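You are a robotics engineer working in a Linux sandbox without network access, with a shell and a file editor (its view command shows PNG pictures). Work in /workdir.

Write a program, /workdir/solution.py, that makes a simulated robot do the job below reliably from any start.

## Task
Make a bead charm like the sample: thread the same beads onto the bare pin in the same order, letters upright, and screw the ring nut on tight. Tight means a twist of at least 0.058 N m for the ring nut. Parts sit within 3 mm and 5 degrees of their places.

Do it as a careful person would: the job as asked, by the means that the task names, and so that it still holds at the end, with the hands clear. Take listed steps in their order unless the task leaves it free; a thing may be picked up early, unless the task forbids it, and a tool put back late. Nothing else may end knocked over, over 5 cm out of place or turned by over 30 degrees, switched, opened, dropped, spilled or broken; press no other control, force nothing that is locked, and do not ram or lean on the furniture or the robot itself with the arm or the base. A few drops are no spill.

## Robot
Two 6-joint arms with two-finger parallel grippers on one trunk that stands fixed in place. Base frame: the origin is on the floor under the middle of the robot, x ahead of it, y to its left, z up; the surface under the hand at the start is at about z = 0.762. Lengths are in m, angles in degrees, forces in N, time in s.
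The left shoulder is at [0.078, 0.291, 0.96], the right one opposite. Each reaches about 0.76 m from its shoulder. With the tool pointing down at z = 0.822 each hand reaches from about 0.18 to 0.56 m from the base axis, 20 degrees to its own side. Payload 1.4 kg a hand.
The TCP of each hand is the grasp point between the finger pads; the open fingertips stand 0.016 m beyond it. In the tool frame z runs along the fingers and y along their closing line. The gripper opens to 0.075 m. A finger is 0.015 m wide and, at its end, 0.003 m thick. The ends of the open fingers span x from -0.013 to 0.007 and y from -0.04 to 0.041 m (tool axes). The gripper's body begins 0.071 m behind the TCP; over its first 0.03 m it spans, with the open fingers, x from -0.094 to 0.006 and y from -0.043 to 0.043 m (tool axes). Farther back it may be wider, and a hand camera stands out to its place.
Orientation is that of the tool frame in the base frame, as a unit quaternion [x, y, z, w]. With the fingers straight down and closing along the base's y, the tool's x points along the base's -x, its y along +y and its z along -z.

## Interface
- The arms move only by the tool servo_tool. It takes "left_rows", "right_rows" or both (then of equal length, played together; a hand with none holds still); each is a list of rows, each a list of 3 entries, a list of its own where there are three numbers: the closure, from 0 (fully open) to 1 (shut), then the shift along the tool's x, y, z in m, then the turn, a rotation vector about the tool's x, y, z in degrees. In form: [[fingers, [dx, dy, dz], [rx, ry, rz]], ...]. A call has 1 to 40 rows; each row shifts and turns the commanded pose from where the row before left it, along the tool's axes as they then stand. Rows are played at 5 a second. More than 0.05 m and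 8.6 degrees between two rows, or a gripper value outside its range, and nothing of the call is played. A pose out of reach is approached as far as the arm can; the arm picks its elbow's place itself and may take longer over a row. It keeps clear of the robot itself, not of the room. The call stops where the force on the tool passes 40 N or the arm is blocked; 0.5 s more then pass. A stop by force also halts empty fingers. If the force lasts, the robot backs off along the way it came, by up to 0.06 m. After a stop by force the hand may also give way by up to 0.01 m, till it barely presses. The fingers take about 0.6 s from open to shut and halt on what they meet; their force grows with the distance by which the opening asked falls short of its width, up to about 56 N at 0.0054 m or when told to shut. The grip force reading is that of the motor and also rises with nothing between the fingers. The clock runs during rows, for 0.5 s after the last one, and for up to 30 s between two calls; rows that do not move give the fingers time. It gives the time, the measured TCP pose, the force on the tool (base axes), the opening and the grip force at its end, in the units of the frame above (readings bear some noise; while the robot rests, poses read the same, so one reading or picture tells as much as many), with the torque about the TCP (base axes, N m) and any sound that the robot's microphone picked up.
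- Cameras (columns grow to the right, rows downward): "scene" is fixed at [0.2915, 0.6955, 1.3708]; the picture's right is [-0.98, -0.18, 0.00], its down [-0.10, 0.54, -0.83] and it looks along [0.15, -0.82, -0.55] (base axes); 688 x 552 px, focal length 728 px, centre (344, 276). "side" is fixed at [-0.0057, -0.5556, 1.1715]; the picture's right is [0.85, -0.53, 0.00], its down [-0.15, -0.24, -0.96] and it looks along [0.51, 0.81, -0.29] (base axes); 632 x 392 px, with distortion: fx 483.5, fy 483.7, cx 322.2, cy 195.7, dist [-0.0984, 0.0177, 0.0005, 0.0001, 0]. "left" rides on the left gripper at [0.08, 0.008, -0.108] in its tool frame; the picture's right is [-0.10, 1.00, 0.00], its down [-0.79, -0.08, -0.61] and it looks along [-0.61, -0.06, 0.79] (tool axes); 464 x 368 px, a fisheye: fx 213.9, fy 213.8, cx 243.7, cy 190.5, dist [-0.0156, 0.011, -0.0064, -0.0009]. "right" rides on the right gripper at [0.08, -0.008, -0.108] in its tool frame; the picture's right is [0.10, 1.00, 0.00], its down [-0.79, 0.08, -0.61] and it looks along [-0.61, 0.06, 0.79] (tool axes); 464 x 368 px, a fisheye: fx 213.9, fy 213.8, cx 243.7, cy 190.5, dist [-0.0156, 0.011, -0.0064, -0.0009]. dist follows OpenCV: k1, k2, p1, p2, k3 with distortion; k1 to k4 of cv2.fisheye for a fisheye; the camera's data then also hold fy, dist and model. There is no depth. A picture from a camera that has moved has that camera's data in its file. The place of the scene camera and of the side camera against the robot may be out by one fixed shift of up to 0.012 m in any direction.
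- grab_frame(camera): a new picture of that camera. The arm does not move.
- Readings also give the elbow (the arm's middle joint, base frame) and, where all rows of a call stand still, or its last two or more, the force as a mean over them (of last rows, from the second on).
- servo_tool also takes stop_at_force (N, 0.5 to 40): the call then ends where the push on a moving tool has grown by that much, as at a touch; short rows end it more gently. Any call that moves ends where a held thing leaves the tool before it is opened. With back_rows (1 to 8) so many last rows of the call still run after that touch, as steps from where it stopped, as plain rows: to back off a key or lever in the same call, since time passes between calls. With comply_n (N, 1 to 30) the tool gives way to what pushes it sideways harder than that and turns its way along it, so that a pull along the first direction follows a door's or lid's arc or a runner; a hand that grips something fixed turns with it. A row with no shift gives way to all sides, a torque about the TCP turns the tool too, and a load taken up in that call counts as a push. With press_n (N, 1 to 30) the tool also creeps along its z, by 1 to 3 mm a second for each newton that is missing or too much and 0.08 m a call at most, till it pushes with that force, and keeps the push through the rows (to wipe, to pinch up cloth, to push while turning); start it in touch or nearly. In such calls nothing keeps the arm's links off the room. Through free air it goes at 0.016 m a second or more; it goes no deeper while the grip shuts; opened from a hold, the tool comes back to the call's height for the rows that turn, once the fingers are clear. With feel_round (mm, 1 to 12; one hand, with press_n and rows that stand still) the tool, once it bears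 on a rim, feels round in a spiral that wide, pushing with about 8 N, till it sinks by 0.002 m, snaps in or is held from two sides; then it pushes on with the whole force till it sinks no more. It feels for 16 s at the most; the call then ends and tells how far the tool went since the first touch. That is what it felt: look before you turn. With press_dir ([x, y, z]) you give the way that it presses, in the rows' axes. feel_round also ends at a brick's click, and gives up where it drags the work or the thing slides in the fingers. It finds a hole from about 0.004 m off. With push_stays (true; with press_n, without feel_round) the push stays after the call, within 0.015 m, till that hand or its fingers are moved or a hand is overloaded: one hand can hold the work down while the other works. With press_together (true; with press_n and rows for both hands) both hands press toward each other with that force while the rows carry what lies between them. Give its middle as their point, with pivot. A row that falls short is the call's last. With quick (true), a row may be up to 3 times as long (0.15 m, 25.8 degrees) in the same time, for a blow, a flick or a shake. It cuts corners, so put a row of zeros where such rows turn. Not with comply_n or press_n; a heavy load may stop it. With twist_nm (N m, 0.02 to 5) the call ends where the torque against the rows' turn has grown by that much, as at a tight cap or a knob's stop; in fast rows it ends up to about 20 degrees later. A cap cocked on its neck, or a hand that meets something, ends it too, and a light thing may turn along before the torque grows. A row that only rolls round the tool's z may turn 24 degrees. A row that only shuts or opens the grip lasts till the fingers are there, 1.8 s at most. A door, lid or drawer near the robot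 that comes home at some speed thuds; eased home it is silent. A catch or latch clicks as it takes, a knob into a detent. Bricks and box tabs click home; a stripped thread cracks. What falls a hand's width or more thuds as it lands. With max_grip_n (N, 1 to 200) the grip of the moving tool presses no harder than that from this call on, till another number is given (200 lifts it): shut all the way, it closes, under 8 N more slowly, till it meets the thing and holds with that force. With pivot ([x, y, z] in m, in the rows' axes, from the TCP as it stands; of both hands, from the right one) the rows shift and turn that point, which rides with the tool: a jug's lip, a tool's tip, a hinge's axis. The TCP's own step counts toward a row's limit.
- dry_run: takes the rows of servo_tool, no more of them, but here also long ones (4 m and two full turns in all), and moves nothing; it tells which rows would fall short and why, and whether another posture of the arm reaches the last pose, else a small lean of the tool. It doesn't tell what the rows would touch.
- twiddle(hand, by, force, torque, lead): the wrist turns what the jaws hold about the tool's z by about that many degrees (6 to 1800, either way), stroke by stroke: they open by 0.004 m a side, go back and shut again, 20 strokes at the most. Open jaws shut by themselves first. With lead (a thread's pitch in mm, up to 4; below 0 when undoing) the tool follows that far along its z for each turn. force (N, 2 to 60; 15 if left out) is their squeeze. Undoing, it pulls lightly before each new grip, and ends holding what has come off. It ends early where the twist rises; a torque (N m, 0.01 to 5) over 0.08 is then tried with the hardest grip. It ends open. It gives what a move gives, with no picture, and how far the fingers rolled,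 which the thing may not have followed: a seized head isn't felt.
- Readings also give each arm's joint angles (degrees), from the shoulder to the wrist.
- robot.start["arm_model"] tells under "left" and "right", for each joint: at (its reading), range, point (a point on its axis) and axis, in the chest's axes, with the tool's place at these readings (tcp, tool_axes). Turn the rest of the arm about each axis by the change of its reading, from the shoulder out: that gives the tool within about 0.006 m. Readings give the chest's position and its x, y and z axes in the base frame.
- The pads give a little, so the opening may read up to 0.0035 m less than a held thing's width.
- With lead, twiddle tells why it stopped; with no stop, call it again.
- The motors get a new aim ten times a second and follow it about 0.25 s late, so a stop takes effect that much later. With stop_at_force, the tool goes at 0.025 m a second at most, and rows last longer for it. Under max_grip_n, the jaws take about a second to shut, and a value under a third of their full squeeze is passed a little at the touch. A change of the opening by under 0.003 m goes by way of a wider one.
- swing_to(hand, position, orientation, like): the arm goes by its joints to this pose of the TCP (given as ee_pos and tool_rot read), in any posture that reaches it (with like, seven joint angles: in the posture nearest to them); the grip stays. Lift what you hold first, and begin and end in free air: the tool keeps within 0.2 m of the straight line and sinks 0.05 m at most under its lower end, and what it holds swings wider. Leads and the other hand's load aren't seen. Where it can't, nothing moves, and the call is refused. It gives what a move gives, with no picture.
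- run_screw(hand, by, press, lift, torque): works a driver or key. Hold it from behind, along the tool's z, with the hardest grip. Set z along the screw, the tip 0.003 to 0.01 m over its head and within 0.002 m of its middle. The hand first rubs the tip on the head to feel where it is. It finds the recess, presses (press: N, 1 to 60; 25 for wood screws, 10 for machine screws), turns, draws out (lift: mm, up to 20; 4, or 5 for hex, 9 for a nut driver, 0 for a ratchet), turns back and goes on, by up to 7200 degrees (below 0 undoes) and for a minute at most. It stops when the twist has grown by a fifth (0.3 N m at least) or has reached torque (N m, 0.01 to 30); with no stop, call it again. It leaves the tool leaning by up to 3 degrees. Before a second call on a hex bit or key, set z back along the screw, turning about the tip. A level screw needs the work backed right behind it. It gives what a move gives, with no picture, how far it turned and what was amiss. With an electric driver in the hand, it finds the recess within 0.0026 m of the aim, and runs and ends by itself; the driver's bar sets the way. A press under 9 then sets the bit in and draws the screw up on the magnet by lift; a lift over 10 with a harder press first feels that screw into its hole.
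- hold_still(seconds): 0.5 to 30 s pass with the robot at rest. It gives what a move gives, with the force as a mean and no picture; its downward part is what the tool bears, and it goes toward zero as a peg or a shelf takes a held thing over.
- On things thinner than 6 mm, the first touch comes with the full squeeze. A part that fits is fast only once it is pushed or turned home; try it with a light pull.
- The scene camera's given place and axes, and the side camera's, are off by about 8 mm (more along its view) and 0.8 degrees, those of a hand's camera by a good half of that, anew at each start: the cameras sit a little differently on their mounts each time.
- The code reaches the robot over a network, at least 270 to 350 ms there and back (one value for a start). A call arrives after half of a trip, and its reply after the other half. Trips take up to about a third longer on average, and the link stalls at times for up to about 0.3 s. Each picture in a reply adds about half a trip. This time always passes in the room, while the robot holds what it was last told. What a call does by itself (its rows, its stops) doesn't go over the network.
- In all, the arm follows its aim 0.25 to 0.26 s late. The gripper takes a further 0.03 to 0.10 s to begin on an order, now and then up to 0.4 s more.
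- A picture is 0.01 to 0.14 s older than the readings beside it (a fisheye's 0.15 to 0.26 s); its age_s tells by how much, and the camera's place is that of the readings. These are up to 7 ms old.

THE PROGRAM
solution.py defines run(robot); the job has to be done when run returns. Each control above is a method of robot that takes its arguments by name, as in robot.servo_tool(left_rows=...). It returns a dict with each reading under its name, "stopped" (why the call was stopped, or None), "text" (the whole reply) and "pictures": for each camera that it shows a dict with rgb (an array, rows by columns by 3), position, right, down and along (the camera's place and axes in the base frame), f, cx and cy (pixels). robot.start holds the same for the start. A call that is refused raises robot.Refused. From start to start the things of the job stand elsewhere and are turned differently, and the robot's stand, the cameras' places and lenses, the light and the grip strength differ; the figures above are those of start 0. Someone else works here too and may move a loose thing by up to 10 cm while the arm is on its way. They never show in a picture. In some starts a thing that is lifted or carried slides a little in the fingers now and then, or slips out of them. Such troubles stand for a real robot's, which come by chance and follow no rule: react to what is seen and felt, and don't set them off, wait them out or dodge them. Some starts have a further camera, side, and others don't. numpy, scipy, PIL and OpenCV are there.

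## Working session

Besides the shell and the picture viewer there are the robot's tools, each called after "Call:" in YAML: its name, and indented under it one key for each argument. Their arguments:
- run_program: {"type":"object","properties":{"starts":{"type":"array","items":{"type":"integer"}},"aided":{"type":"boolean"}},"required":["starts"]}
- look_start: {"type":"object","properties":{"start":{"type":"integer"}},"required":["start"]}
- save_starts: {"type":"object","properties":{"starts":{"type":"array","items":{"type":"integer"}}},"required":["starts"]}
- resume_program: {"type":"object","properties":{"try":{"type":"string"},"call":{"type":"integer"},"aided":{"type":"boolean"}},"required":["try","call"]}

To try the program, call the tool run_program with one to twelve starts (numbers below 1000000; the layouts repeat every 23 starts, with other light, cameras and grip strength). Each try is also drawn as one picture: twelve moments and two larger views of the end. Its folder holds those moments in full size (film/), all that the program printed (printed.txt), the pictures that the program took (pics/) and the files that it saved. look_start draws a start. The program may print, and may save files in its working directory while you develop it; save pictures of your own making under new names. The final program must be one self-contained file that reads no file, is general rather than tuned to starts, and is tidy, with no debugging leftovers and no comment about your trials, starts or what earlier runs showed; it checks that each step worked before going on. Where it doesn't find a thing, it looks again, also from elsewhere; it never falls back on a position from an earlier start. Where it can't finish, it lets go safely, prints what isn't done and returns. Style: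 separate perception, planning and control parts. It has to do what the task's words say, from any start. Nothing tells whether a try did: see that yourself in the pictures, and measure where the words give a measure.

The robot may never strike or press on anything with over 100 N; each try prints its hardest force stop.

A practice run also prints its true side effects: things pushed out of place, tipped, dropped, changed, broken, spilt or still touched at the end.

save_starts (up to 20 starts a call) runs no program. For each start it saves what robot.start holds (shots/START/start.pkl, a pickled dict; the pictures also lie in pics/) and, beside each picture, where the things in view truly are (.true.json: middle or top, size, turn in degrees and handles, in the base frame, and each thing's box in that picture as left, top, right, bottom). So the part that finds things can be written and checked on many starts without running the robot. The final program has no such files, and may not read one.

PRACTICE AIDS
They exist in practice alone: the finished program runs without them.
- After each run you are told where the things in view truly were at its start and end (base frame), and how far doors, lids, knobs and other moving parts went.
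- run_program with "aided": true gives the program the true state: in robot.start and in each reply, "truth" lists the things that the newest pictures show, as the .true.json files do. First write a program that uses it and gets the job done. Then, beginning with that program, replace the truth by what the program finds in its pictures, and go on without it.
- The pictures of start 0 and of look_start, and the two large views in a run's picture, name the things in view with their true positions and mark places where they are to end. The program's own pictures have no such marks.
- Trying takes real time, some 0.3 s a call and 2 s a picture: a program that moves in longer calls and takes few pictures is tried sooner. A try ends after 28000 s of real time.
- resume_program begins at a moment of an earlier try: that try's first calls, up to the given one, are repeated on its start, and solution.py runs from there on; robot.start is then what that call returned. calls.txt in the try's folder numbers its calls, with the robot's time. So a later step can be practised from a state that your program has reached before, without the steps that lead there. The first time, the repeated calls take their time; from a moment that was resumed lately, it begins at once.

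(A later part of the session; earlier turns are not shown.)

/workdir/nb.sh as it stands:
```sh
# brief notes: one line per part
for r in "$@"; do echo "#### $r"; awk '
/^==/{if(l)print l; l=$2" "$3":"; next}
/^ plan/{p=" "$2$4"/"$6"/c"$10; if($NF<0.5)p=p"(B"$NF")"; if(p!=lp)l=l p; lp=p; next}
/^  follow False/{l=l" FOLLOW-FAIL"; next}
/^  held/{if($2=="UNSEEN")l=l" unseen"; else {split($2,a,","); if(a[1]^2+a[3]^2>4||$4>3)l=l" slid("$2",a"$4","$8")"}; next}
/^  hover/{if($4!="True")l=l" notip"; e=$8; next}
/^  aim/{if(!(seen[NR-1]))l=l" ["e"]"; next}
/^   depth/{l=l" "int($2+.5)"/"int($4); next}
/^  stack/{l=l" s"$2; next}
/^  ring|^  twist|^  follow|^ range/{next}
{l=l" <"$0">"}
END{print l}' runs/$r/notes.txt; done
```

Call:
run_program:
  starts: [1,4,5,8,9,11,12,13,15,19,21,22]
  aided: true

```text
start 1: the program ran to its end; ended at 3945 s after 1957 calls; force stops 0; side effects: none; picture: runs/022_start1/film.png
truly, at the start (base frame, m): black disc bead middle [0.512, 0.04, 0.768], turned 96.0 degrees; teal barrel bead middle [0.583, 0.231, 0.773], turned -29.0 degrees; green letter bead middle [0.454, -0.039, 0.771], turned -69.0 degrees; yellow letter bead middle [0.33, 0.013, 0.771], turned 52.0 degrees; orange letter bead middle [0.297, 0.075, 0.771], turned 165.0 degrees; pink letter bead middle [0.506, -0.01, 0.771], turned 25.0 degrees; white disc bead middle [0.395, 0.025, 0.768], turned -116.0 degrees; purple round bead middle [0.701, 0.201, 0.771], turned 47.0 degrees; ring nut middle [0.407, 0.081, 0.779], turned 147.0 degrees; yellow disc bead middle [0.353, 0.175, 0.774], turned -90.0 degrees; red round bead middle [0.408, 0.23, 0.777], turned -91.0 degrees; charm pin middle [0.46, 0.055, 0.855], turned -90.0 degrees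; bead board middle [0.435, 0.23, 0.765], turned -90.0 degrees; white letter bead middle [0.463, 0.285, 0.777], turned -82.0 degrees; blue barrel bead middle [0.518, 0.23, 0.779], turned -99.0 degrees; folder middle [0.395, 0.529, 0.81], turned -88.0 degrees
truly, at the end (base frame, m): black disc bead middle [0.46, 0.055, 0.796], turned 137.0 degrees; teal barrel bead middle [0.46, 0.055, 0.813], turned -37.0 degrees; green letter bead middle [0.461, 0.055, 0.833], turned -50.0 degrees; yellow letter bead middle [0.459, 0.055, 0.851], turned 40.0 degrees; orange letter bead middle [0.46, 0.054, 0.869], turned 129.0 degrees; pink letter bead middle [0.46, 0.056, 0.887], turned 61.0 degrees; white disc bead middle [0.395, 0.025, 0.768], turned -116.0 degrees; purple round bead middle [0.478, 0.203, 0.778], turned 101.0 degrees; ring nut middle [0.407, 0.081, 0.779], turned 147.0 degrees; red round bead middle [0.408, 0.23, 0.777], turned -91.0 degrees; yellow disc bead middle [0.353, 0.175, 0.774], turned -90.0 degrees; white letter bead middle [0.463, 0.285, 0.777], turned -82.0 degrees; bead board middle [0.435, 0.23, 0.765], turned -90.0 degrees; folder middle [0.395, 0.529, 0.81], turned -88.0 degrees; folder middle [0.395, 0.533, 0.8], turned -93.0 degrees; folder middle [0.395, 0.551, 0.79], turned -85.0 degrees
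Stopped: the pink letter bead couldn't be put on the pin. Not done: put on the pink letter bead; put on the white disc bead; put on the purple round bead; put on the ring nut; tighten the nut.

start 4: the program ran to its end; ended at 1039 s after 496 calls; force stops 0; side effects: none; picture: runs/022_start4/film.png
truly, at the start (base frame, m): black disc bead middle [0.244, 0.241, 0.768], turned -154.0 degrees; teal barrel bead middle [0.414, -0.049, 0.773], turned -107.0 degrees; green letter bead middle [0.474, 0.017, 0.771], turned 0.0 degrees; yellow letter bead middle [0.351, 0.083, 0.771], turned -16.0 degrees; orange letter bead middle [0.317, 0.342, 0.771], turned -51.0 degrees; pink letter bead middle [0.337, -0.004, 0.771], turned -170.0 degrees; white disc bead middle [0.434, 0.182, 0.774], turned -144.0 degrees; purple round bead middle [0.603, 0.199, 0.771], turned -102.0 degrees; ring nut middle [0.396, -0.114, 0.779], turned 124.0 degrees; red round bead middle [0.358, 0.23, 0.777], turned -91.0 degrees; yellow disc bead middle [0.303, 0.175, 0.774], turned -90.0 degrees; bead board middle [0.385, 0.23, 0.765], turned -90.0 degrees; white letter bead middle [0.413, 0.285, 0.777], turned -82.0 degrees; blue barrel bead middle [0.468, 0.23, 0.779], turned -99.0 degrees; charm pin middle [0.41, 0.055, 0.855], turned -90.0 degrees; sample charm middle [0.61, -0.051, 0.866], turned -127.0 degrees
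truly, at the end (base frame, m): black disc bead middle [0.41, 0.055, 0.796], turned 74.0 degrees; teal barrel bead middle [0.41, 0.055, 0.813], turned -106.0 degrees; green letter bead middle [0.41, 0.055, 0.833], turned -53.0 degrees; yellow letter bead middle [0.409, 0.055, 0.851], turned -48.0 degrees; orange letter bead middle [0.41, 0.055, 0.869], turned -145.0 degrees; pink letter bead middle [0.41, 0.055, 0.887], turned 132.0 degrees; white disc bead middle [0.41, 0.055, 0.902], turned -179.0 degrees; purple round bead middle [0.409, 0.055, 0.917], turned -175.0 degrees; ring nut middle [0.41, 0.055, 0.944], turned 63.0 degrees; red round bead middle [0.358, 0.23, 0.777], turned -91.0 degrees; white letter bead middle [0.413, 0.285, 0.777], turned -82.0 degrees; yellow disc bead middle [0.303, 0.175, 0.774], turned -90.0 degrees; bead board middle [0.385, 0.23, 0.765], turned -90.0 degrees; folder middle [0.345, 0.529, 0.81], turned -88.0 degrees; folder middle [0.345, 0.533, 0.8], turned -93.0 degrees; blue barrel bead middle [0.468, 0.23, 0.779], turned -99.0 degrees
The charm is made and its nut is tight.

start 5: the program ran to its end; ended at 537 s after 341 calls; force stops 0; side effects: none; picture: runs/022_start5/film.png
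truly, at the start (base frame, m): black disc bead middle [0.499, -0.079, 0.768], turned -164.0 degrees; teal barrel bead middle [0.339, 0.006, 0.773], turned 32.0 degrees; green letter bead middle [0.509, 0.053, 0.771], turned 1.0 degrees; yellow letter bead middle [0.532, 0.008, 0.771], turned -97.0 degrees; orange letter bead middle [0.458, 0.058, 0.774], turned 110.0 degrees; pink letter bead middle [0.571, 0.279, 0.771], turned 39.0 degrees; white disc bead middle [0.328, -0.119, 0.768], turned 86.0 degrees; purple round bead middle [0.382, -0.114, 0.771], turned -7.0 degrees; ring nut middle [0.357, -0.052, 0.779], turned -18.0 degrees; folder middle [0.395, 0.479, 0.81], turned -88.0 degrees; folder middle [0.395, 0.483, 0.8], turned -93.0 degrees; folder middle [0.395, 0.501, 0.79], turned -85.0 degrees; folder middle [0.395, 0.491, 0.778], turned -92.0 degrees; folder middle [0.395, 0.495, 0.766], turned -87.0 degrees; charm pin middle [0.46, 0.005, 0.855], turned -90.0 degrees; paste tub lid middle [0.41, 0.752, 0.908], turned -90.0 degrees
truly, at the end (base frame, m): black disc bead middle [0.46, 0.005, 0.796], turned 20.0 degrees; teal barrel bead middle [0.461, 0.005, 0.813], turned 63.0 degrees; green letter bead middle [0.46, 0.005, 0.833], turned 42.0 degrees; yellow letter bead middle [0.532, 0.008, 0.771], turned -97.0 degrees; orange letter bead middle [0.458, 0.058, 0.774], turned 110.0 degrees; pink letter bead middle [0.571, 0.279, 0.771], turned 39.0 degrees; white disc bead middle [0.328, -0.119, 0.768], turned 86.0 degrees; purple round bead middle [0.382, -0.114, 0.771], turned -7.0 degrees; ring nut middle [0.357, -0.052, 0.779], turned -18.0 degrees; folder middle [0.395, 0.479, 0.81], turned -88.0 degrees; folder middle [0.395, 0.483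, 0.8], turned -93.0 degrees; red round bead middle [0.408, 0.18, 0.777], turned -91.0 degrees; white letter bead middle [0.463, 0.235, 0.777], turned -82.0 degrees; folder middle [0.395, 0.501, 0.79], turned -85.0 degrees; folder middle [0.395, 0.491, 0.778], turned -92.0 degrees; yellow disc bead middle [0.353, 0.125, 0.774], turned -90.0 degrees
Stopped: the green letter bead wasn't found. Not done: put on the green letter bead; put on the yellow letter bead; put on the orange letter bead; put on the pink letter bead; put on the white disc bead; put on the purple round bead; put on the ring nut; tighten the nut.

start 8: the program ran to its end; ended at 1896 s after 1169 calls; force stops 0; side effects: none; picture: runs/022_start8/film.png
truly, at the start (base frame, m): black disc bead middle [0.416, 0.115, 0.772], turned 154.0 degrees; teal barrel bead middle [0.388, 0.025, 0.773], turned 44.0 degrees; green letter bead middle [0.636, 0.206, 0.771], turned -5.0 degrees; yellow letter bead middle [0.466, 0.189, 0.777], turned 134.0 degrees; orange letter bead middle [0.412, -0.157, 0.771], turned -34.0 degrees; pink letter bead middle [0.45, 0.065, 0.771], turned 68.0 degrees; white disc bead middle [0.528, -0.106, 0.768], turned -49.0 degrees; purple round bead middle [0.343, 0.081, 0.771], turned -105.0 degrees; ring nut middle [0.45, 0.009, 0.779], turned -164.0 degrees; folder middle [0.445, 0.479, 0.81], turned -88.0 degrees; folder middle [0.445, 0.483, 0.8], turned -93.0 degrees; folder middle [0.445, 0.501, 0.79], turned -85.0 degrees; folder middle [0.445, 0.491, 0.778], turned -92.0 degrees; folder middle [0.445, 0.495, 0.766], turned -87.0 degrees; charm pin middle [0.51, 0.005, 0.855], turned -90.0 degrees; yellow disc bead middle [0.365,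 0.147, 0.774], turned -87.0 degrees
truly, at the end (base frame, m): black disc bead middle [0.51, 0.005, 0.796], turned 86.0 degrees; teal barrel bead middle [0.51, 0.005, 0.813], turned 14.0 degrees; green letter bead middle [0.511, 0.005, 0.833], turned 44.0 degrees; yellow letter bead middle [0.51, 0.005, 0.851], turned 104.0 degrees; orange letter bead middle [0.51, 0.005, 0.869], turned -46.0 degrees; pink letter bead middle [0.51, 0.005, 0.887], turned 42.0 degrees; white disc bead middle [0.51, 0.005, 0.902], turned -58.0 degrees; purple round bead middle [0.51, 0.005, 0.917], turned -150.0 degrees; ring nut middle [0.51, 0.005, 0.944], turned 154.0 degrees; red round bead middle [0.417, 0.205, 0.777], turned -88.0 degrees; folder middle [0.445, 0.479, 0.81], turned -88.0 degrees; yellow disc bead middle [0.366, 0.147, 0.774], turned -87.0 degrees; white letter bead middle [0.469, 0.263, 0.777], turned -79.0 degrees; folder middle [0.445, 0.483, 0.8], turned -93.0 degrees; bead board middle [0.444, 0.206, 0.765], turned -87.0 degrees; folder middle [0.445, 0.501, 0.79], turned -85.0 degrees
Stopped: the arm was held back. Not done: the final check.

start 9: the program ran to its end; ended at 2146 s after 907 calls; force stops 0; side effects: charm pin tipped; picture: runs/022_start9/film.png
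truly, at the start (base frame, m): black disc bead middle [0.45, 0.338, 0.768], turned 104.0 degrees; teal barrel bead middle [0.466, -0.061, 0.773], turned -123.0 degrees; green letter bead middle [0.367, -0.045, 0.771], turned -121.0 degrees; yellow letter bead middle [0.552, 0.113, 0.771], turned -72.0 degrees; orange letter bead middle [0.347, 0.319, 0.771], turned -13.0 degrees; pink letter bead middle [0.595, 0.04, 0.771], turned 119.0 degrees; white disc bead middle [0.588, 0.312, 0.771], turned 50.0 degrees; purple round bead middle [0.67, 0.218, 0.771], turned 37.0 degrees; ring nut middle [0.376, 0.065, 0.779], turned 126.0 degrees; sample charm middle [0.571, -0.118, 0.866], turned -103.0 degrees; yellow disc bead middle [0.422, 0.144, 0.774], turned -83.0 degrees; red round bead middle [0.471, 0.205, 0.777], turned -84.0 degrees; white letter bead middle [0.519, 0.266, 0.777], turned -75.0 degrees; bead board middle [0.498, 0.208, 0.765], turned -83.0 degrees; folder middle [0.445, 0.529, 0.81], turned -88.0 degrees; folder middle [0.445, 0.533, 0.8], turned -93.0 degrees
truly, at the end (base frame, m): black disc bead middle [0.46, 0.171, 0.78], turned 174.0 degrees; teal barrel bead middle [0.457, 0.154, 0.778], turned -9.0 degrees; green letter bead middle [0.455, 0.134, 0.777], turned 172.0 degrees; yellow letter bead middle [0.452, 0.117, 0.777], turned -8.0 degrees; orange letter bead middle [0.449, 0.099, 0.775], turned -178.0 degrees; pink letter bead middle [0.447, 0.081, 0.774], turned -8.0 degrees; white disc bead middle [0.445, 0.066, 0.774], turned 170.0 degrees; purple round bead middle [0.443, 0.051, 0.772], turned 2.0 degrees; ring nut middle [0.439, 0.024, 0.771], turned 171.0 degrees; yellow disc bead middle [0.416, 0.149, 0.774], turned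 -96.0 degrees; charm pin middle [0.452, 0.117, 0.777], turned -4.0 degrees; white letter bead middle [0.516, 0.266, 0.777], turned -75.0 degrees; folder middle [0.445, 0.529, 0.81], turned -88.0 degrees; bead board middle [0.495, 0.208, 0.765], turned -83.0 degrees; folder middle [0.445, 0.533, 0.8], turned -93.0 degrees; folder middle [0.445, 0.551, 0.79], turned -85.0 degrees
Stopped: the ring nut couldn't be put on the pin. Not done: put on the ring nut; tighten the nut.

start 11: the program ran to its end; ended at 403 s after 226 calls; force stops 0; side effects: none; picture: runs/022_start11/film.png
truly, at the start (base frame, m): black disc bead middle [0.405, 0.173, 0.774], turned 149.0 degrees; teal barrel bead middle [0.343, 0.232, 0.773], turned -159.0 degrees; green letter bead middle [0.346, 0.159, 0.771], turned -73.0 degrees; yellow letter bead middle [0.458, 0.222, 0.775], turned 130.0 degrees; orange letter bead middle [0.618, 0.062, 0.771], turned 70.0 degrees; pink letter bead middle [0.601, 0.237, 0.771], turned -69.0 degrees; white disc bead middle [0.42, -0.163, 0.768], turned 116.0 degrees; purple round bead middle [0.406, -0.088, 0.771], turned 26.0 degrees; ring nut middle [0.414, -0.219, 0.779], turned -128.0 degrees; folder middle [0.445, 0.429, 0.81], turned -88.0 degrees; folder middle [0.445, 0.433, 0.8], turned -93.0 degrees; folder middle [0.445, 0.451, 0.79], turned -85.0 degrees; folder middle [0.445, 0.441, 0.778], turned -92.0 degrees; folder middle [0.445, 0.445, 0.766], turned -87.0 degrees; paste tub lid middle [0.46, 0.702, 0.908], turned -90.0 degrees; paste tub middle [0.46, 0.702, 0.836], turned -90.0 degrees
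truly, at the end (base frame, m): black disc bead middle [0.51, -0.045, 0.796], turned 113.0 degrees; teal barrel bead middle [0.51, -0.045, 0.813], turned 73.0 degrees; green letter bead middle [0.509, -0.045, 0.934], turned -150.0 degrees; yellow letter bead middle [0.458, 0.222, 0.775], turned 130.0 degrees; orange letter bead middle [0.618, 0.062, 0.771], turned 70.0 degrees; pink letter bead middle [0.601, 0.237, 0.771], turned -69.0 degrees; white disc bead middle [0.42, -0.163, 0.768], turned 116.0 degrees; purple round bead middle [0.406, -0.088, 0.771], turned 26.0 degrees; ring nut middle [0.414, -0.219, 0.779], turned -128.0 degrees; folder middle [0.445, 0.429, 0.81], turned -88.0 degrees; folder middle [0.445, 0.433, 0.8], turned -93.0 degrees; folder middle [0.445, 0.451, 0.79], turned -85.0 degrees; folder middle [0.445, 0.441, 0.778], turned -92.0 degrees; folder middle [0.445, 0.445, 0.766], turned -87.0 degrees; red round bead middle [0.458, 0.13, 0.777], turned -91.0 degrees; white letter bead middle [0.513, 0.185, 0.777], turned -82.0 degrees
Stopped: the green letter bead wasn't found. Not done: put on the green letter bead; put on the yellow letter bead; put on the orange letter bead; put on the pink letter bead; put on the white disc bead; put on the purple round bead; put on the ring nut; tighten the nut.

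start 12: the program ran to its end; ended at 421 s after 261 calls; force stops 0; side effects: none; picture: runs/022_start12/film.png
truly, at the start (base frame, m): black disc bead middle [0.482, -0.05, 0.768], turned -66.0 degrees; teal barrel bead middle [0.403, 0.111, 0.773], turned -177.0 degrees; green letter bead middle [0.376, 0.267, 0.777], turned 84.0 degrees; yellow letter bead middle [0.346, 0.1, 0.771], turned -115.0 degrees; orange letter bead middle [0.52, 0.364, 0.775], turned 38.0 degrees; pink letter bead middle [0.505, 0.026, 0.771], turned 67.0 degrees; white disc bead middle [0.313, 0.192, 0.768], turned 153.0 degrees; purple round bead middle [0.517, 0.11, 0.771], turned 56.0 degrees; ring nut middle [0.682, 0.142, 0.779], turned 64.0 degrees; yellow disc bead middle [0.385, 0.207, 0.774], turned -86.0 degrees; red round bead middle [0.436, 0.266, 0.777], turned -87.0 degrees; bead board middle [0.463, 0.267, 0.765], turned -86.0 degrees; charm pin middle [0.46, 0.105, 0.855], turned -90.0 degrees; white letter bead middle [0.487, 0.324, 0.777], turned -78.0 degrees; blue barrel bead middle [0.546, 0.273, 0.779], turned -95.0 degrees; folder middle [0.395, 0.579, 0.81], turned -88.0 degrees
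truly, at the end (base frame, m): black disc bead middle [0.46, 0.105, 0.796], turned -63.0 degrees; teal barrel bead middle [0.459, 0.105, 0.813], turned 171.0 degrees; green letter bead middle [0.459, 0.105, 0.833], turned 60.0 degrees; yellow letter bead middle [0.46, 0.105, 0.851], turned -120.0 degrees; orange letter bead middle [0.52, 0.364, 0.775], turned 38.0 degrees; pink letter bead middle [0.505, 0.026, 0.771], turned 67.0 degrees; white disc bead middle [0.313, 0.192, 0.768], turned 153.0 degrees; purple round bead middle [0.517, 0.11, 0.771], turned 56.0 degrees; ring nut middle [0.682, 0.142, 0.779], turned 64.0 degrees; yellow disc bead middle [0.385, 0.207, 0.774], turned -86.0 degrees; red round bead middle [0.436, 0.266, 0.777], turned -87.0 degrees; bead board middle [0.463, 0.267, 0.765], turned -86.0 degrees; white letter bead middle [0.487, 0.324, 0.777], turned -78.0 degrees; folder middle [0.395, 0.579, 0.81], turned -88.0 degrees; charm pin middle [0.46, 0.105, 0.855], turned -90.0 degrees; folder middle [0.395, 0.583, 0.8], turned -93.0 degrees
Stopped: the yellow letter bead wasn't found. Not done: put on the yellow letter bead; put on the orange letter bead; put on the pink letter bead; put on the white disc bead; put on the purple round bead; put on the ring nut; tighten the nut.

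start 13: the program ran to its end; ended at 1564 s after 941 calls; force stops 0; side effects: none; picture: runs/022_start13/film.png
truly, at the start (base frame, m): black disc bead middle [0.47, -0.152, 0.768], turned 2.0 degrees; teal barrel bead middle [0.311, 0.251, 0.773], turned 19.0 degrees; green letter bead middle [0.386, -0.094, 0.771], turned 139.0 degrees; yellow letter bead middle [0.532, 0.177, 0.777], turned -2.0 degrees; orange letter bead middle [0.542, 0.044, 0.774], turned 72.0 degrees; pink letter bead middle [0.546, -0.197, 0.771], turned 163.0 degrees; white disc bead middle [0.571, 0.134, 0.768], turned -77.0 degrees; purple round bead middle [0.526, -0.015, 0.771], turned 98.0 degrees; ring nut middle [0.39, -0.026, 0.779], turned 147.0 degrees; yellow disc bead middle [0.34, 0.074, 0.774], turned -94.0 degrees; red round bead middle [0.399, 0.125, 0.777], turned -95.0 degrees; charm pin middle [0.46, -0.045, 0.855], turned -90.0 degrees; bead board middle [0.426, 0.123, 0.765], turned -94.0 degrees; white letter bead middle [0.458, 0.176, 0.777], turned -86.0 degrees; blue barrel bead middle [0.509, 0.117, 0.779], turned -103.0 degrees; folder middle [0.395, 0.429, 0.81], turned -88.0 degrees
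truly, at the end (base frame, m): black disc bead middle [0.46, -0.045, 0.796], turned 10.0 degrees; teal barrel bead middle [0.46, -0.045, 0.813], turned -54.0 degrees; green letter bead middle [0.46, -0.045, 0.833], turned 127.0 degrees; yellow letter bead middle [0.46, -0.045, 0.851], turned -43.0 degrees; orange letter bead middle [0.46, -0.045, 0.869], turned 60.0 degrees; pink letter bead middle [0.46, -0.045, 0.887], turned -148.0 degrees; white disc bead middle [0.459, -0.045, 0.902], turned -99.0 degrees; purple round bead middle [0.459, -0.045, 0.917], turned 115.0 degrees; ring nut middle [0.46, -0.045, 0.947], turned 75.0 degrees; charm pin middle [0.46, -0.045, 0.855], turned -90.0 degrees; folder middle [0.395, 0.429, 0.81], turned -88.0 degrees; sample charm middle [0.668, -0.134, 0.866], turned -104.0 degrees; folder middle [0.395, 0.433, 0.8], turned -93.0 degrees; blue barrel bead middle [0.509, 0.117, 0.779], turned -103.0 degrees; folder middle [0.395, 0.451, 0.79], turned -85.0 degrees; folder middle [0.395, 0.441, 0.778], turned -92.0 degrees
Stopped: the nut doesn't show on the pin. Not done: tighten the nut.
The right hand stopped short of its resting place: the arm was held back

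start 15: the program ran to its end; ended at 1468 s after 719 calls; force stops 0; side effects: none; picture: runs/022_start15/film.png
truly, at the start (base frame, m): black disc bead middle [0.293, 0.292, 0.768], turned -87.0 degrees; teal barrel bead middle [0.509, 0.2, 0.779], turned -26.0 degrees; green letter bead middle [0.446, 0.064, 0.774], turned -160.0 degrees; yellow letter bead middle [0.645, 0.358, 0.771], turned 115.0 degrees; orange letter bead middle [0.29, 0.377, 0.771], turned -115.0 degrees; pink letter bead middle [0.508, 0.124, 0.771], turned -16.0 degrees; white disc bead middle [0.52, 0.37, 0.772], turned -113.0 degrees; purple round bead middle [0.512, 0.018, 0.771], turned 97.0 degrees; ring nut middle [0.371, 0.094, 0.779], turned 141.0 degrees; sample charm middle [0.452, -0.111, 0.866], turned -122.0 degrees; yellow disc bead middle [0.353, 0.225, 0.774], turned -90.0 degrees; red round bead middle [0.408, 0.28, 0.777], turned -91.0 degrees; bead board middle [0.435, 0.28, 0.765], turned -90.0 degrees; white letter bead middle [0.463, 0.335, 0.777], turned -82.0 degrees; folder middle [0.395, 0.579, 0.81], turned -88.0 degrees; folder middle [0.395, 0.583, 0.8], turned -93.0 degrees
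truly, at the end (base frame, m): black disc bead middle [0.46, 0.105, 0.796], turned -150.0 degrees; teal barrel bead middle [0.46, 0.105, 0.813], turned -78.0 degrees; green letter bead middle [0.46, 0.105, 0.833], turned -149.0 degrees; yellow letter bead middle [0.46, 0.105, 0.851], turned 31.0 degrees; orange letter bead middle [0.46, 0.105, 0.869], turned -77.0 degrees; pink letter bead middle [0.46, 0.105, 0.887], turned -79.0 degrees; white disc bead middle [0.46, 0.105, 0.902], turned 96.0 degrees; purple round bead middle [0.46, 0.105, 0.917], turned 79.0 degrees; ring nut middle [0.46, 0.105, 0.944], turned 38.0 degrees; yellow disc bead middle [0.353, 0.225, 0.774], turned -90.0 degrees; red round bead middle [0.408, 0.28, 0.777], turned -91.0 degrees; bead board middle [0.435, 0.28, 0.765], turned -90.0 degrees; white letter bead middle [0.463, 0.335, 0.777], turned -82.0 degrees; sample charm middle [0.452, -0.111, 0.866], turned -122.0 degrees; folder middle [0.395, 0.579, 0.81], turned -88.0 degrees; blue barrel bead middle [0.518, 0.28, 0.779], turned -99.0 degrees
The charm is made and its nut is tight.

start 19: the program ran to its end; ended at 2341 s after 1199 calls; force stops 0; side effects: charm pin tipped; picture: runs/022_start19/film.png
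truly, at the start (base frame, m): black disc bead middle [0.458, -0.2, 0.768], turned 86.0 degrees; teal barrel bead middle [0.413, -0.12, 0.773], turned 61.0 degrees; green letter bead middle [0.371, -0.251, 0.771], turned -1.0 degrees; yellow letter bead middle [0.322, 0.186, 0.771], turned -78.0 degrees; orange letter bead middle [0.387, 0.127, 0.777], turned 172.0 degrees; pink letter bead middle [0.476, -0.058, 0.773], turned 85.0 degrees; white disc bead middle [0.66, 0.159, 0.768], turned 108.0 degrees; purple round bead middle [0.392, 0.012, 0.777], turned 162.0 degrees; ring nut middle [0.533, -0.151, 0.779], turned 160.0 degrees; yellow disc bead middle [0.332, 0.014, 0.774], turned -91.0 degrees; red round bead middle [0.388, 0.069, 0.777], turned -92.0 degrees; charm pin middle [0.46, -0.095, 0.855], turned -90.0 degrees; bead board middle [0.415, 0.068, 0.765], turned -91.0 degrees; white letter bead middle [0.444, 0.123, 0.777], turned -83.0 degrees; blue barrel bead middle [0.498, 0.067, 0.779], turned -100.0 degrees; sample charm middle [0.629, -0.176, 0.866], turned -115.0 degrees
truly, at the end (base frame, m): black disc bead middle [0.501, -0.224, 0.774], turned 52.0 degrees; teal barrel bead middle [0.487, -0.213, 0.773], turned -128.0 degrees; green letter bead middle [0.471, -0.201, 0.773], turned -128.0 degrees; yellow letter bead middle [0.457, -0.19, 0.773], turned 52.0 degrees; orange letter bead middle [0.443, -0.179, 0.773], turned -128.0 degrees; pink letter bead middle [0.428, -0.168, 0.773], turned -128.0 degrees; white disc bead middle [0.417, -0.158, 0.774], turned 52.0 degrees; purple round bead middle [0.405, -0.149, 0.773], turned -128.0 degrees; ring nut middle [0.38, -0.129, 0.774], turned -128.0 degrees; folder middle [0.395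, 0.379, 0.81], turned -88.0 degrees; folder middle [0.395, 0.383, 0.8], turned -93.0 degrees; folder middle [0.395, 0.401, 0.79], turned -85.0 degrees; folder middle [0.395, 0.391, 0.778], turned -92.0 degrees; folder middle [0.395, 0.395, 0.766], turned -87.0 degrees; charm pin middle [0.454, -0.187, 0.774], turned 52.0 degrees; white letter bead middle [0.444, 0.123, 0.777], turned -83.0 degrees
Stopped: the ring nut couldn't be put on the pin. Not done: put on the ring nut; tighten the nut.

start 21: the program ran to its end; ended at 2118 s after 1085 calls; force stops 0; side effects: none; picture: runs/022_start21/film.png
truly, at the start (base frame, m): black disc bead middle [0.35, -0.11, 0.768], turned -25.0 degrees; teal barrel bead middle [0.42, 0.006, 0.773], turned 10.0 degrees; green letter bead middle [0.683, 0.28, 0.771], turned -109.0 degrees; yellow letter bead middle [0.351, 0.18, 0.771], turned -44.0 degrees; orange letter bead middle [0.498, -0.131, 0.771], turned -37.0 degrees; pink letter bead middle [0.404, -0.061, 0.771], turned -104.0 degrees; white disc bead middle [0.43, -0.151, 0.768], turned 43.0 degrees; purple round bead middle [0.415, 0.179, 0.777], turned -105.0 degrees; ring nut middle [0.667, 0.176, 0.779], turned -25.0 degrees; folder middle [0.445, 0.479, 0.81], turned -88.0 degrees; folder middle [0.445, 0.483, 0.8], turned -93.0 degrees; folder middle [0.445, 0.501, 0.79], turned -85.0 degrees; folder middle [0.445, 0.491, 0.778], turned -92.0 degrees; folder middle [0.445, 0.495, 0.766], turned -87.0 degrees; paste tub lid middle [0.46, 0.752, 0.908], turned -90.0 degrees; paste tub middle [0.46, 0.752, 0.836], turned -90.0 degrees
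truly, at the end (base frame, m): black disc bead middle [0.51, 0.005, 0.796], turned -24.0 degrees; teal barrel bead middle [0.51, 0.006, 0.813], turned -20.0 degrees; green letter bead middle [0.51, 0.005, 0.833], turned -116.0 degrees; yellow letter bead middle [0.509, 0.005, 0.851], turned -149.0 degrees; orange letter bead middle [0.51, 0.005, 0.869], turned -27.0 degrees; pink letter bead middle [0.51, 0.005, 0.887], turned -123.0 degrees; white disc bead middle [0.51, 0.005, 0.902], turned 32.0 degrees; purple round bead middle [0.51, 0.005, 0.917], turned -124.0 degrees; ring nut middle [0.437, -0.089, 0.768], turned 123.0 degrees; folder middle [0.445, 0.479, 0.81], turned -88.0 degrees; folder middle [0.445, 0.483, 0.8], turned -93.0 degrees; folder middle [0.445, 0.501, 0.79], turned -85.0 degrees; folder middle [0.445, 0.491, 0.778], turned -92.0 degrees; folder middle [0.445, 0.495, 0.766], turned -87.0 degrees; yellow disc bead middle [0.416, 0.119, 0.774], turned -97.0 degrees; red round bead middle [0.477, 0.167, 0.777], turned -98.0 degrees
Stopped: the ring nut wasn't found. Not done: put on the ring nut; tighten the nut.

start 22: the program ran to its end; ended at 2964 s after 1726 calls; force stops 0; side effects: charm pin tipped; picture: runs/022_start22/film.png
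truly, at the start (base frame, m): black disc bead middle [0.298, 0.126, 0.768], turned -56.0 degrees; teal barrel bead middle [0.505, 0.171, 0.779], turned 59.0 degrees; green letter bead middle [0.474, 0.077, 0.771], turned 92.0 degrees; yellow letter bead middle [0.59, 0.289, 0.777], turned 130.0 degrees; orange letter bead middle [0.366, -0.017, 0.771], turned -178.0 degrees; pink letter bead middle [0.363, 0.333, 0.771], turned 79.0 degrees; white disc bead middle [0.254, -0.014, 0.768], turned -54.0 degrees; purple round bead middle [0.368, 0.111, 0.771], turned 58.0 degrees; ring nut middle [0.524, -0.135, 0.779], turned 16.0 degrees; charm pin middle [0.41, 0.055, 0.855], turned -90.0 degrees; yellow disc bead middle [0.381, 0.216, 0.774], turned -103.0 degrees; red round bead middle [0.448, 0.257, 0.777], turned -104.0 degrees; bead board middle [0.474, 0.251, 0.765], turned -103.0 degrees; white letter bead middle [0.514, 0.298, 0.777], turned -95.0 degrees; blue barrel bead middle [0.555, 0.232, 0.779], turned -112.0 degrees; sample charm middle [0.603, 0.011, 0.866], turned -69.0 degrees
truly, at the end (base frame, m): black disc bead middle [0.189, 0.188, 0.769], turned 86.0 degrees; teal barrel bead middle [0.206, 0.187, 0.771], turned -100.0 degrees; green letter bead middle [0.227, 0.185, 0.771], turned -93.0 degrees; yellow letter bead middle [0.245, 0.184, 0.771], turned 177.0 degrees; orange letter bead middle [0.263, 0.182, 0.772], turned -129.0 degrees; pink letter bead middle [0.281, 0.181, 0.772], turned -94.0 degrees; white disc bead middle [0.296, 0.18, 0.774], turned -96.0 degrees; purple round bead middle [0.312, 0.179, 0.774], turned -92.0 degrees; ring nut middle [0.339, 0.177, 0.775], turned 85.0 degrees; yellow disc bead middle [0.381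, 0.215, 0.774], turned -103.0 degrees; charm pin middle [0.245, 0.184, 0.772], turned -54.0 degrees; folder middle [0.345, 0.529, 0.81], turned -88.0 degrees; red round bead middle [0.447, 0.256, 0.777], turned -104.0 degrees; folder middle [0.345, 0.533, 0.8], turned -93.0 degrees; folder middle [0.345, 0.551, 0.79], turned -85.0 degrees; folder middle [0.345, 0.541, 0.778], turned -92.0 degrees
Stopped: the ring nut couldn't be put on the pin. Not done: put on the ring nut; tighten the nut.
```

```bash
cd /workdir; sh nb.sh 022_start5 022_start11 022_start12 022_start4 | cut -c1-900
```

```text
#### 022_start5
 < read btEKAMwp 0.21> <survey t 40.50 tip 0.8,11.2 btEKAMwp things 14 missing []>
black disc: R30/35/c0.0 [-5.8,-0.6,2.1] -1/0 [-6.1,-0.2,3.5] -3/0 [-4.2,0.6,2.9] -1/0 [-5.6,-0.2,3.3] -2/0 [-5.8,-0.2,3.1] -1/0 [-6.5,-0.5,3.9] 8/12 11/16 s-0.96 s-0.77 < > look_at> s-0.86 L-74/40/c54.7(B0.30) <  ROUTE 1 40.4,6.7,9.1> < gone> < > look_at> L-0/35/c0.2 [-3.2,0.6,1.9] 0/0 [-3.3,1.1,4.6] -2/0 [-3.9,0.5,3.8] -1/0 [-2.8,0.4,3.6] 5/7 11/13 s-0.76 s0.50
teal barrel: L-70/35/c0.1 L-70/35/c0.4 [1.4,0.5,0.7] 1/0 [1.2,-0.6,1.0] -1/0 [2.5,1.2,2.8] 8/9 10/11 s-0.81 s0.16
green letter: L-87/35r-10/c4.3 L-86/35r-10/c4.0 [-2.1,0.2,1.9] 0/0 [-2.7,-0.7,3.2] 0/0 [-2.3,0.4,1.6] 0/0 [-2.4,0.5,1.7] 3/4 10/11 s0.61 s-0.86 < > look_at> s-0.95 < > look_at> < > sweep> < > sweep> < > sweep> < > sweep> <!! approach Unfinished the green letter bead wasn't found> < > recover> <end t 536.80 calls 342 cpu 125>
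#### 022_start11
 < read btEKAMwp 0.18> <survey t 41.30 tip -13.2,2.4 btEKAMwp things 14 missing []>
black disc: R60/35/c2.0 R59/35/c0.0 [0.6,0.1,0.2] 6/7 9/9 15/16 s-0.96 s0.65
teal barrel: L70/35/c0.6 [1.2,0.3,-0.5] 9/7 s-0.95 s0.16
green letter: R108/35/c0.2 R107/35/c0.2 [1.8,0.4,-0.0] 2/0 [2.2,0.3,0.4] 1/0 [0.9,-0.2,0.7] 4/3 12/11 s0.40 s-0.86 < > look_at> s-0.95 < > look_at> < > sweep> < > sweep> < > sweep> < > sweep> <!! approach Unfinished the green letter bead wasn't found> < > recover> <end t 402.50 calls 227 cpu 104>
#### 022_start12
 < read btEKAMwp 0.24> <survey t 40.20 tip -0.7,-9.1 btEKAMwp things 15 missing []>
black disc: L-40/35/c0.0 [1.2,-0.5,0.8] 2/3 [1.1,0.3,1.4] 5/7 10/11 s-0.96 s0.43
teal barrel: L-10/45/c0.9 L-10/45/c1.2 [0.3,1.3,0.1] 4/5 9/10 11/11 s-0.96 s0.08 < > look_at> s0.24
green letter: L-5/35/c0.0 L-3/35/c0.1 [0.1,-0.2,-0.8] 3/3 11/11 s-0.96 s0.64
yellow letter: L-27/35/c0.0 L-23/35/c0.3 [1.1,0.6,1.3] 0/0 [0.0,-0.3,3.3] 4/7 7/10 8/11 s0.49 s-0.87 < > look_at> s-0.95 < > look_at> < > sweep> < > sweep> < > sweep> < > sweep> <!! approach Unfinished the yellow letter bead wasn't found> < > recover> <end t 420.60 calls 262 cpu 119>
#### 022_start4
 < read btEKAMwp 0.22> <survey t 40.50 tip -5.3,-5.2 btEKAMwp things 15 missing []>
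black disc: R130/40/c3.0 <!! travel Setback the arm was held back> < > recover> R80/40/c4.5 <!! travel Setback the arm was held back> < > recover> R110/45/c10.1 <!! travel Setback the arm was held back> < > recover> L80/25/c13.1 L80/25/c13.0 [0.7,-0.3,0.4] 0/0 notip [0.2,-0.0,-0.2] 8/8 11/11 s-0.96 s0.46
teal barrel: R40/35/c0.0 R40/35/c0.1 unseen [-0.2,-0.5,0.6] 7/6 11/10 s-0.95 s0.24
green letter: R87/35r10/c2.5 < gone> R-1/35/c0.1(B0.46) < gone> L2/35/c0.2(B0.47) L2/35/c0.2 slid(1.9,-0.1,2.3,a0,t2) [-3.2,0.2,1.4] 0/0 [-3.8,-0.6,-0.7] 8/7 10/8 s-0.96 s0.59
yellow letter: L-15/40/c1.2 L-14/40/c1.6 [-1.6,0.6,1.2] 6/7 9/10 s-0.96 s0.60
orange letter: L40/45r10/c18.3 L37/45r10/c23.6 [-0.3,0.0,1.0] 6/7 10/11 s-0.96 s0.56
pink letter: R99/35/c0.2 [0.9,-0.0,0.2] 5/5 10/10 s-0.86 s0.59
white disc: L-20/35/c0.0 [-2.2,-0.3,1.5] 0/0 [-0.9,-0.0,1.8] 0/0 [-2.2,-0.4,1.6] 6/7 10/11 s0.83 < > jog> s-0.41 s0.58
purple round: L20/35/c0.6 L20/35/c0.4 [-5.6,0.4,2.0] -1/0 [-5.3,1.3,1.8] -1/0 [-4.0,1.3,3.3] 7/9 8/10 8/10 s-0.01 s0.68
ring nut: L-23/35/c0.1 L-57/35/c5.7 L-66/35/c1.1 [1.4,0.3,1.5] 0/0 [0.8,0.7,2.2] 3/4 < > look_at> < read btEKAMwp 0.07> <end t 1038.40 calls 497 cpu 196>
```

```bash
cd /workdir && sh nb.sh 022_start1 022_start8 022_start13 022_start15 | cut -c1-1500
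```

```text
#### 022_start1
 < read btEKAMwp 0.17> <survey t 39.10 tip -6.8,2.6 btEKAMwp things 15 missing []>
black disc: L-50/10/c31.8 L-50/10/c31.0 < > set_down> L-44/35/c0.1 L-41/35/c0.3 [-0.6,-0.3,1.2] 6/7 9/10 10/11 s-0.80 s0.48
teal barrel: L-20/35/c0.0 L-20/35/c0.1 [-3.2,0.3,1.6] 0/0 [-3.5,1.1,0.7] 0/0 [-3.8,0.5,1.6] 6/8 10/13 s-0.95 s0.17
green letter: R19/35/c0.0 R22/35/c0.2 [-0.3,-0.4,0.8] 0/0 [-0.6,-0.0,-1.3] 3/0 3/0 4/0 [-0.4,-0.0,0.8] 0/0 [-2.6,-0.2,0.7] 5/6 12/12 s-0.95 s0.54
yellow letter: R56/35/c0.0 R56/35/c0.1 <  TOUCH 7.40> [0.9,-0.3,-0.9] 0/0 [1.7,0.2,-1.7] 3/0 3/0 4/0 [2.8,-0.1,-1.5] 3/1 13/11 s-0.96 s0.47
orange letter: R75/35/c0.0 R77/35/c0.1 [-1.1,-0.3,0.6] 5/5 10/10 s-0.68 s0.48
pink letter: R30/35r10/c2.3 R27/35r10/c2.4 slid(-1.8,-0.4,-2.1,a0,t10) [-4.9,0.3,2.7] 0/0 [-5.0,-0.6,3.6] -1/0 [-4.7,0.4,3.1] -1/0 [-4.9,-0.0,3.6] -1/0 [-5.0,-0.3,2.1] -1/0 [-4.4,-0.5,4.8] -2/0 [-5.0,-0.3,3.7] -1/0 [-4.5,-1.0,2.7] 0/0 [-5.1,-0.5,3.1] 4/6 9/11 s0.52 s-0.88 < > look_at> s-0.78 L-29/40/c2.0 < gone> L43/35/c2.6(B0.28) < gone> < > look_at> < > sweep> < > sweep> L-9/40/c5.9 < gone> L-46/35/c2.4(B0.26) < gone> < > look_at> < > sweep> < > sweep> L-8/40/c19.7(B0.46) < gone> L4/35/c2.4(B0.30) < gone> < > look_at> < > sweep> < > sweep> L-29/45/c18.2 < gone> R39/45/c5.4(B0.25) < gone> < > look_at> < > sweep> < > sweep> L29/45*/c19.5 < gone> L26/45/c9.9(B0.25) < gone> <!! approach Setback no steady view of the pink letter bead> < > recover> s-0.84 < > look_at> s-0.82 < > look_at> < > sweep> < > sweep> L-64/45r10*/c20.5(B0.49) < gone> R17/35r10/c10.0(B0.24) < gone> < > look_at> < > sweep> < > sweep> L46/45r-10*/c23.8(B0.49) L44/45r-10*/c31.2(B0.42) < > set_down> L-45/-15/c5.7 < gone> L-38/35/c3.4(B0.28) < gone> < > look_at> < > sweep> < > sweep> L13/35/c2.3(B0.34) <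 gone> < > look_at> < > sweep> < > sweep> L62/35/c2.8(B0.29) < gone> < > look_at> < > sweep> < > sweep> R47/40/c4.2(B0.30) < gone> < > look_at> < > sweep> < > sweep> L34/40r10/c7.4(B0.27) < gone> < > look_at> < > sweep> < > sweep> L-55/30/c8.0(B0.30) < gone> < > look_at> < > sweep> < > sweep> L94/30/c7.0(B0.26) < gone> < > look_at> < > sweep> < > sweep> L43/30r-10/c10.0(B0.27) < gone> < > look_at> < > sweep> < >
#### 022_start8
 < read btEKAMwp 0.17> <survey t 40.60 tip -7.7,-6.2 btEKAMwp things 13 missing []>
black disc: L-27/35r10/c4.5 L-119/30r-10/c10.9 L-119/20r-10/c13.1 [-7.3,2.2,-2.2] slid(-2.1,0.1,-0.7,a36,t26) -3/-3 [-5.9,1.7,-6.3] 2/-4 [-5.3,0.9,-7.3] 4/-4 4/-4 4/-4 [-6.0,1.4,-6.2] 1/-5 [-6.2,1.3,-7.4] 4/-4 4/-3 4/-3 [-7.6,1.3,-11.3] 6/-5 6/-5 6/-5 [-5.3,1.9,-8.1] 3/-5 3/-5 4/-5 [-4.8,1.7,-6.2] 1/-4 [-4.8,1.4,-6.5] 1/-5 [-4.1,1.5,-4.9] 0/-5 [-4.3,2.0,-4.4] 1/-4 [-4.1,1.5,-6.4] 1/-4 [-3.9,1.4,-5.3] 0/-5 [-4.5,1.3,-5.9] 1/-5 [-4.7,1.4,-6.2] 1/-5 [-5.3,2.0,-6.4] 1/-5 <!! thread Setback the pin doesn't go into the hole> < > recover> < > set_down> L-46/35/c0.0 < gone> R40/35/c0.0(B0.49) R40/35/c0.1 [0.3,-0.2,1.3] 6/6 10/10 s-0.95 s0.63
teal barrel: R50/35/c0.0 R50/35/c0.1 unseen [0.6,0.5,1.1] 9/8 9/8 9/8 s-0.95 s0.22
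green letter: L-3/35/c0.0 L-9/35/c0.5 [-4.9,0.0,3.1] -1/0 [-4.7,-0.0,2.2] -1/0 [-4.5,1.3,3.7] -2/0 [-5.9,0.3,0.6] 4/3 9/8 9/8 s-0.95 s-0.85 < > look_at> s-0.95 < > look_at> < > sweep> < > sweep> L-7/45/c2.6 L-12/45/c13.8 <!! pick Setback the fingers can't get down to the green letter bead> < > recover> s-0.85 < > look_at> s-0.95 L18/45*/c19.8 L17/45*/c20.0 < > set_down> L-30/35/c0.0 L-72/35/c6.2 L-68/35/c0.4 [-3.6,0.6,2.6] 0/0 [-5.9,-0.6,2.6] 0/0 [-3.8,0.8,1.9] 0/0 [-6.5,0.7,2.2] 0/0 [-3.3,0.2,2.8] -1/0 [-3.9,0.1,1.9] 0/0 [-3.6,-0.0,0.2] 0/0 [-3.7,-0.4,3.4] 2/5 [-3.9,1.0,3.9] 3/6 9/11 9/11 s-0.96 s-0.85 < > look_at> s-0.95 < > look_at> < > sweep> < > sweep> L36/35/c0.2 L-131/-15/c15.7 L-130/-15/c8.7 unseen unseen [1.3,0.6,0.3] unseen 1/0 unseen [1.0,0.2,0.2] unseen 0/0 unseen [0.7,-0.1,-0.1] unseen 9/9 unseen 12/12 s-0.96 s0.66
yellow letter: R47/35/c0.2 R44/35/c0.3 unseen [-1.3,-0.7,2.0] 6/6 10/10 s-0.95 s0.47
orange letter: L-34/35/c0.2 L-32/35/c0.3 [-1.4,0.3,0.7] 0/0 [-2.3,0.9,0.6] 2/0 [-0.7,0.6,2.4] 0/0 [-0.5,0.8,2.0] 0/0 [-2.1,0.1,-1.0] 2/0 notip [-0.6,-0.0,1.5] 11/11 s-0.71 s0.58
pink letter: L-24/40/c0.3 L-21/40/c0.5 [-2.7,0.4,0.9] 0/-1 [-1.8,0.6,2.1] 0/0 [-2.6,0.9,2.0] 0/0 [-1.7,-0.1,4.5] -2/0 [-2.4,-0.2,2.7] 0/0 [-0.9,0.9,5.5] -3/0 [-1.9,0.2,2.5] 0/0 [-5.2,0.4,4.3] -2/0 [-1.7,0.5,3.8] -1/0 [-1.9,1.3,3.5] 0/0 [-1.8,0.4,3.4] 0/0 [-2.0,0.5,1.3] -1/0 [-3.0,0.0,3.0] 7/9 12/14 s-0.78 s0.67
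white disc: R20/35/c0.0 [-2.2,-0.3,2.6] 0/0 [-2.5,-0.3,4.9] 7/11 8/11 8/11 s-0.62 s0.74
purple round: R50/35/c0.0 R50/35/c0.1 [2.5,0.4,1.1] 0/0 [2.1,-0.5,1.5] 2/3 [2.0,0.5,1.4] 0/0 [2.3,-0.4,1.0] 1/0 [1.8,-0.5,0.4] 7/5 10/8 s-0.30 s0.69
ring nut: L-34/50r10/c4.6 L-48/45r10/c7.2 FOLLOW-FAIL <!! check_load Setback the ring nut isn't held as it should be> < > recover> < > look_at> R-51/45r10/c9.1(B0.30) R-48/50r10/c9.6 [2.1,-0.5,1.8] 0/0 [1.5,-0.2,1.8] 4/4 < > look_at> <!! travel Setback the arm was held back> < > recover> <end t 1895.30 calls 1170 cpu 281>
#### 022_start13
 < read btEKAMwp 0.13> <survey t 38.80 tip -18.6,-17.6 btEKAMwp things 13 missing []>
black disc: R20/35/c0.1 R20/35/c0.0 [0.1,-0.4,-0.1] 3/2 13/12 s-0.95 s0.66
teal barrel: R80/45/c26.2 R80/45r10/c29.3 unseen [-0.1,-0.7,0.7] unseen 6/7 unseen 10/11 s-0.95 s0.44
green letter: R49/35/c0.0 R46/35/c0.1 unseen [0.5,0.5,0.7] 6/5 11/10 s-0.95 s0.56
yellow letter: L-5/35/c0.0 L-3/35/c0.1 [-1.4,0.2,0.7] 0/0 [-1.9,0.8,2.0] 0/0 [-1.4,0.2,1.8] 4/4 10/11 s-0.95 s0.62
orange letter: L-11/40/c1.2 < gone> L-21/35/c0.1(B0.43) < gone> R71/40/c0.3(B0.41) < gone> < > look_at> < > sweep> < > sweep> R-14/40/c1.0 < gone> < > look_at> < > sweep> < > sweep> L-2/35/c3.2 L-10/35/c5.7 [-3.4,-0.3,1.1] 0/0 [-3.0,0.5,3.5] -1/0 [-3.3,0.7,2.5] 2/4 [-2.2,0.5,4.6] 5/9 8/12 11/15 s-0.72 s0.52
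pink letter: R-18/35/c0.1 R-20/35/c0.2 [-0.9,0.4,0.3] 7/7 11/11 s-0.88 s0.69
white disc: L-10/35/c0.0 [-0.9,-0.6,1.0] 4/5 9/10 s-0.45 s0.74
purple round: L-69/35r-10/c2.4 L-70/35r-10/c2.4 [-0.9,0.9,0.3] 0/0 [0.1,0.8,2.3] 0/0 [-0.6,-0.1,-0.1] 1/3 [1.9,0.2,4.0] -3/0 [0.8,0.6,2.7] -1/0 [-0.4,0.9,1.7] -1/0 [1.2,1.0,3.8] 0/3 [0.9,0.3,5.7] -4/0 [1.3,0.1,4.6] -3/0 [0.9,0.6,4.5] -3/0 [2.2,0.7,3.9] -2/0 [-0.2,0.1,3.3] -1/0 [-0.0,0.9,1.7] -1/0 [0.4,0.5,3.1] -1/0 [0.1,0.0,1.5] 0/0 [0.0,0.8,4.8] 2/6 <!! thread Setback the pin doesn't go into the hole> < > recover> < > set_down> R50/35/c0.0 R50/35/c0.1 [-0.5,-0.4,1.1] 6/7 9/10 s-0.20 s0.71
ring nut: R57/35r-10/c9.3 R55/35r-10/c9.3 unseen unseen [-0.1,-0.5,1.0] 0/0 unseen [0.1,-1.0,0.8] unseen 0/0 unseen [-0.3,-1.4,0.9] unseen 0/0 unseen [0.5,-0.7,1.5] unseen 0/0 unseen [-0.6,-0.8,0.8] unseen 0/0 unseen [-0.0,-1.7,1.1] unseen 0/0 unseen [0.2,-1.1,1.0] unseen 0/0 unseen [0.4,-0.8,0.5] unseen 0/0 unseen [0.5,-0.9,1.7] unseen 0/0 unseen [-0.2,-0.5,1.9] unseen 0/0 [0.7,-0.4,1.5] unseen 0/0 [0.3,-0.4,1.4] unseen 0/0 [0.4,0.0,1.1] unseen 0/0 unseen [0.4,0.1,1.1] unseen 0/0 unseen [0.4,-0.3,1.7] unseen 0/0 unseen [0.3,0.5,1.1] unseen 3/3 <!! face_ring Unfinished the nut doesn't show on the pin> < > recover> <!! travel Setback the arm was held back> <end t 1563.70 calls 942 cpu 292>
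#### 022_start15
 < read btEKAMwp 0.19> <survey t 41.80 tip 9.5,-15.1 btEKAMwp things 13 missing []>
black disc: R110/45/c13.5 <!! travel Setback the arm was held back> < > recover> L-20/-5/c16.5 < > set_down> R60/35/c0.0 R60/35/c0.1 [2.6,0.0,-0.1] 8/7 10/9 s-0.96 s0.61
teal barrel: L-10/35/c0.0 [-3.3,-0.2,2.2] -1/0 [-4.2,0.8,3.7] 4/8 8/11 8/11 s0.30 < > jog> s-0.95 s0.09 < > look_at> s0.29
green letter: R59/45*/c23.3 R56/45*/c27.2 <!! check_load Setback the green letter bead isn't held as it should be> < > recover> < > look_at> L59/45*/c25.5 L55/45*/c27.1 <!! check_load Setback the green letter bead isn't held as it should be> < > recover> < > look_at> L-102/0r10*/c31.4 L-103/0r20*/c27.9 < > set_down> L-30/35/c0.0 L-29/35/c0.2 [-1.9,-0.2,1.0] 8/10 10/11 s-0.95 s0.62
yellow letter: L25/35/c0.2 L27/35/c0.2 [-2.9,0.1,0.9] 5/6 12/14 s-0.95 s0.65
orange letter: L-26/-20/c16.8 L-26/-20/c17.0 < > set_down> R30/35/c0.1 [0.6,-0.8,-0.4] 8/6 10/8 s-0.69 s0.42
pink letter: L1/5r-10*/c27.5 L5/5r-10*/c26.6 < > set_down> R15/45/c1.1 R17/45/c1.0 [-1.5,-0.4,0.8] 0/0 [-1.1,-0.0,3.8] 4/6 11/13 s-0.81 s0.66
white disc: L10/35/c2.2 L88/25/c14.5 L91/25/c9.8 [-0.9,0.6,0.4] 0/0 [-0.3,-0.1,0.4] -1/0 [-0.7,-0.0,1.2] 0/0 [-1.3,0.4,-0.0] 6/9 9/11 9/11 s0.59 s0.71
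purple round: R20/35/c0.0 R20/35/c0.1 [-1.8,-0.4,1.8] 1/0 [-2.5,0.2,1.5] -1/0 [-3.8,-0.6,4.5] -1/0 [-2.2,-1.1,4.5] -2/0 [-2.8,-1.3,3.7] 0/0 [-4.9,-0.0,3.5] -1/0 [-2.9,-1.0,2.4] 0/0 [-2.1,-0.7,3.3] 2/4 [-1.9,-0.5,5.8] 3/6 10/13 s0.20 s0.67
ring nut: L-48/35/c1.6 L-62/35/c2.5 slid(-1.4,0.4,-1.8,a0,t1) [-3.5,0.9,4.1] -1/0 [-3.4,0.5,4.7] 1/4 [-3.9,0.6,4.1] 3/4 < > look_at> < read btEKAMwp 0.35> <end t 1467.50 calls 720 cpu 248>
```

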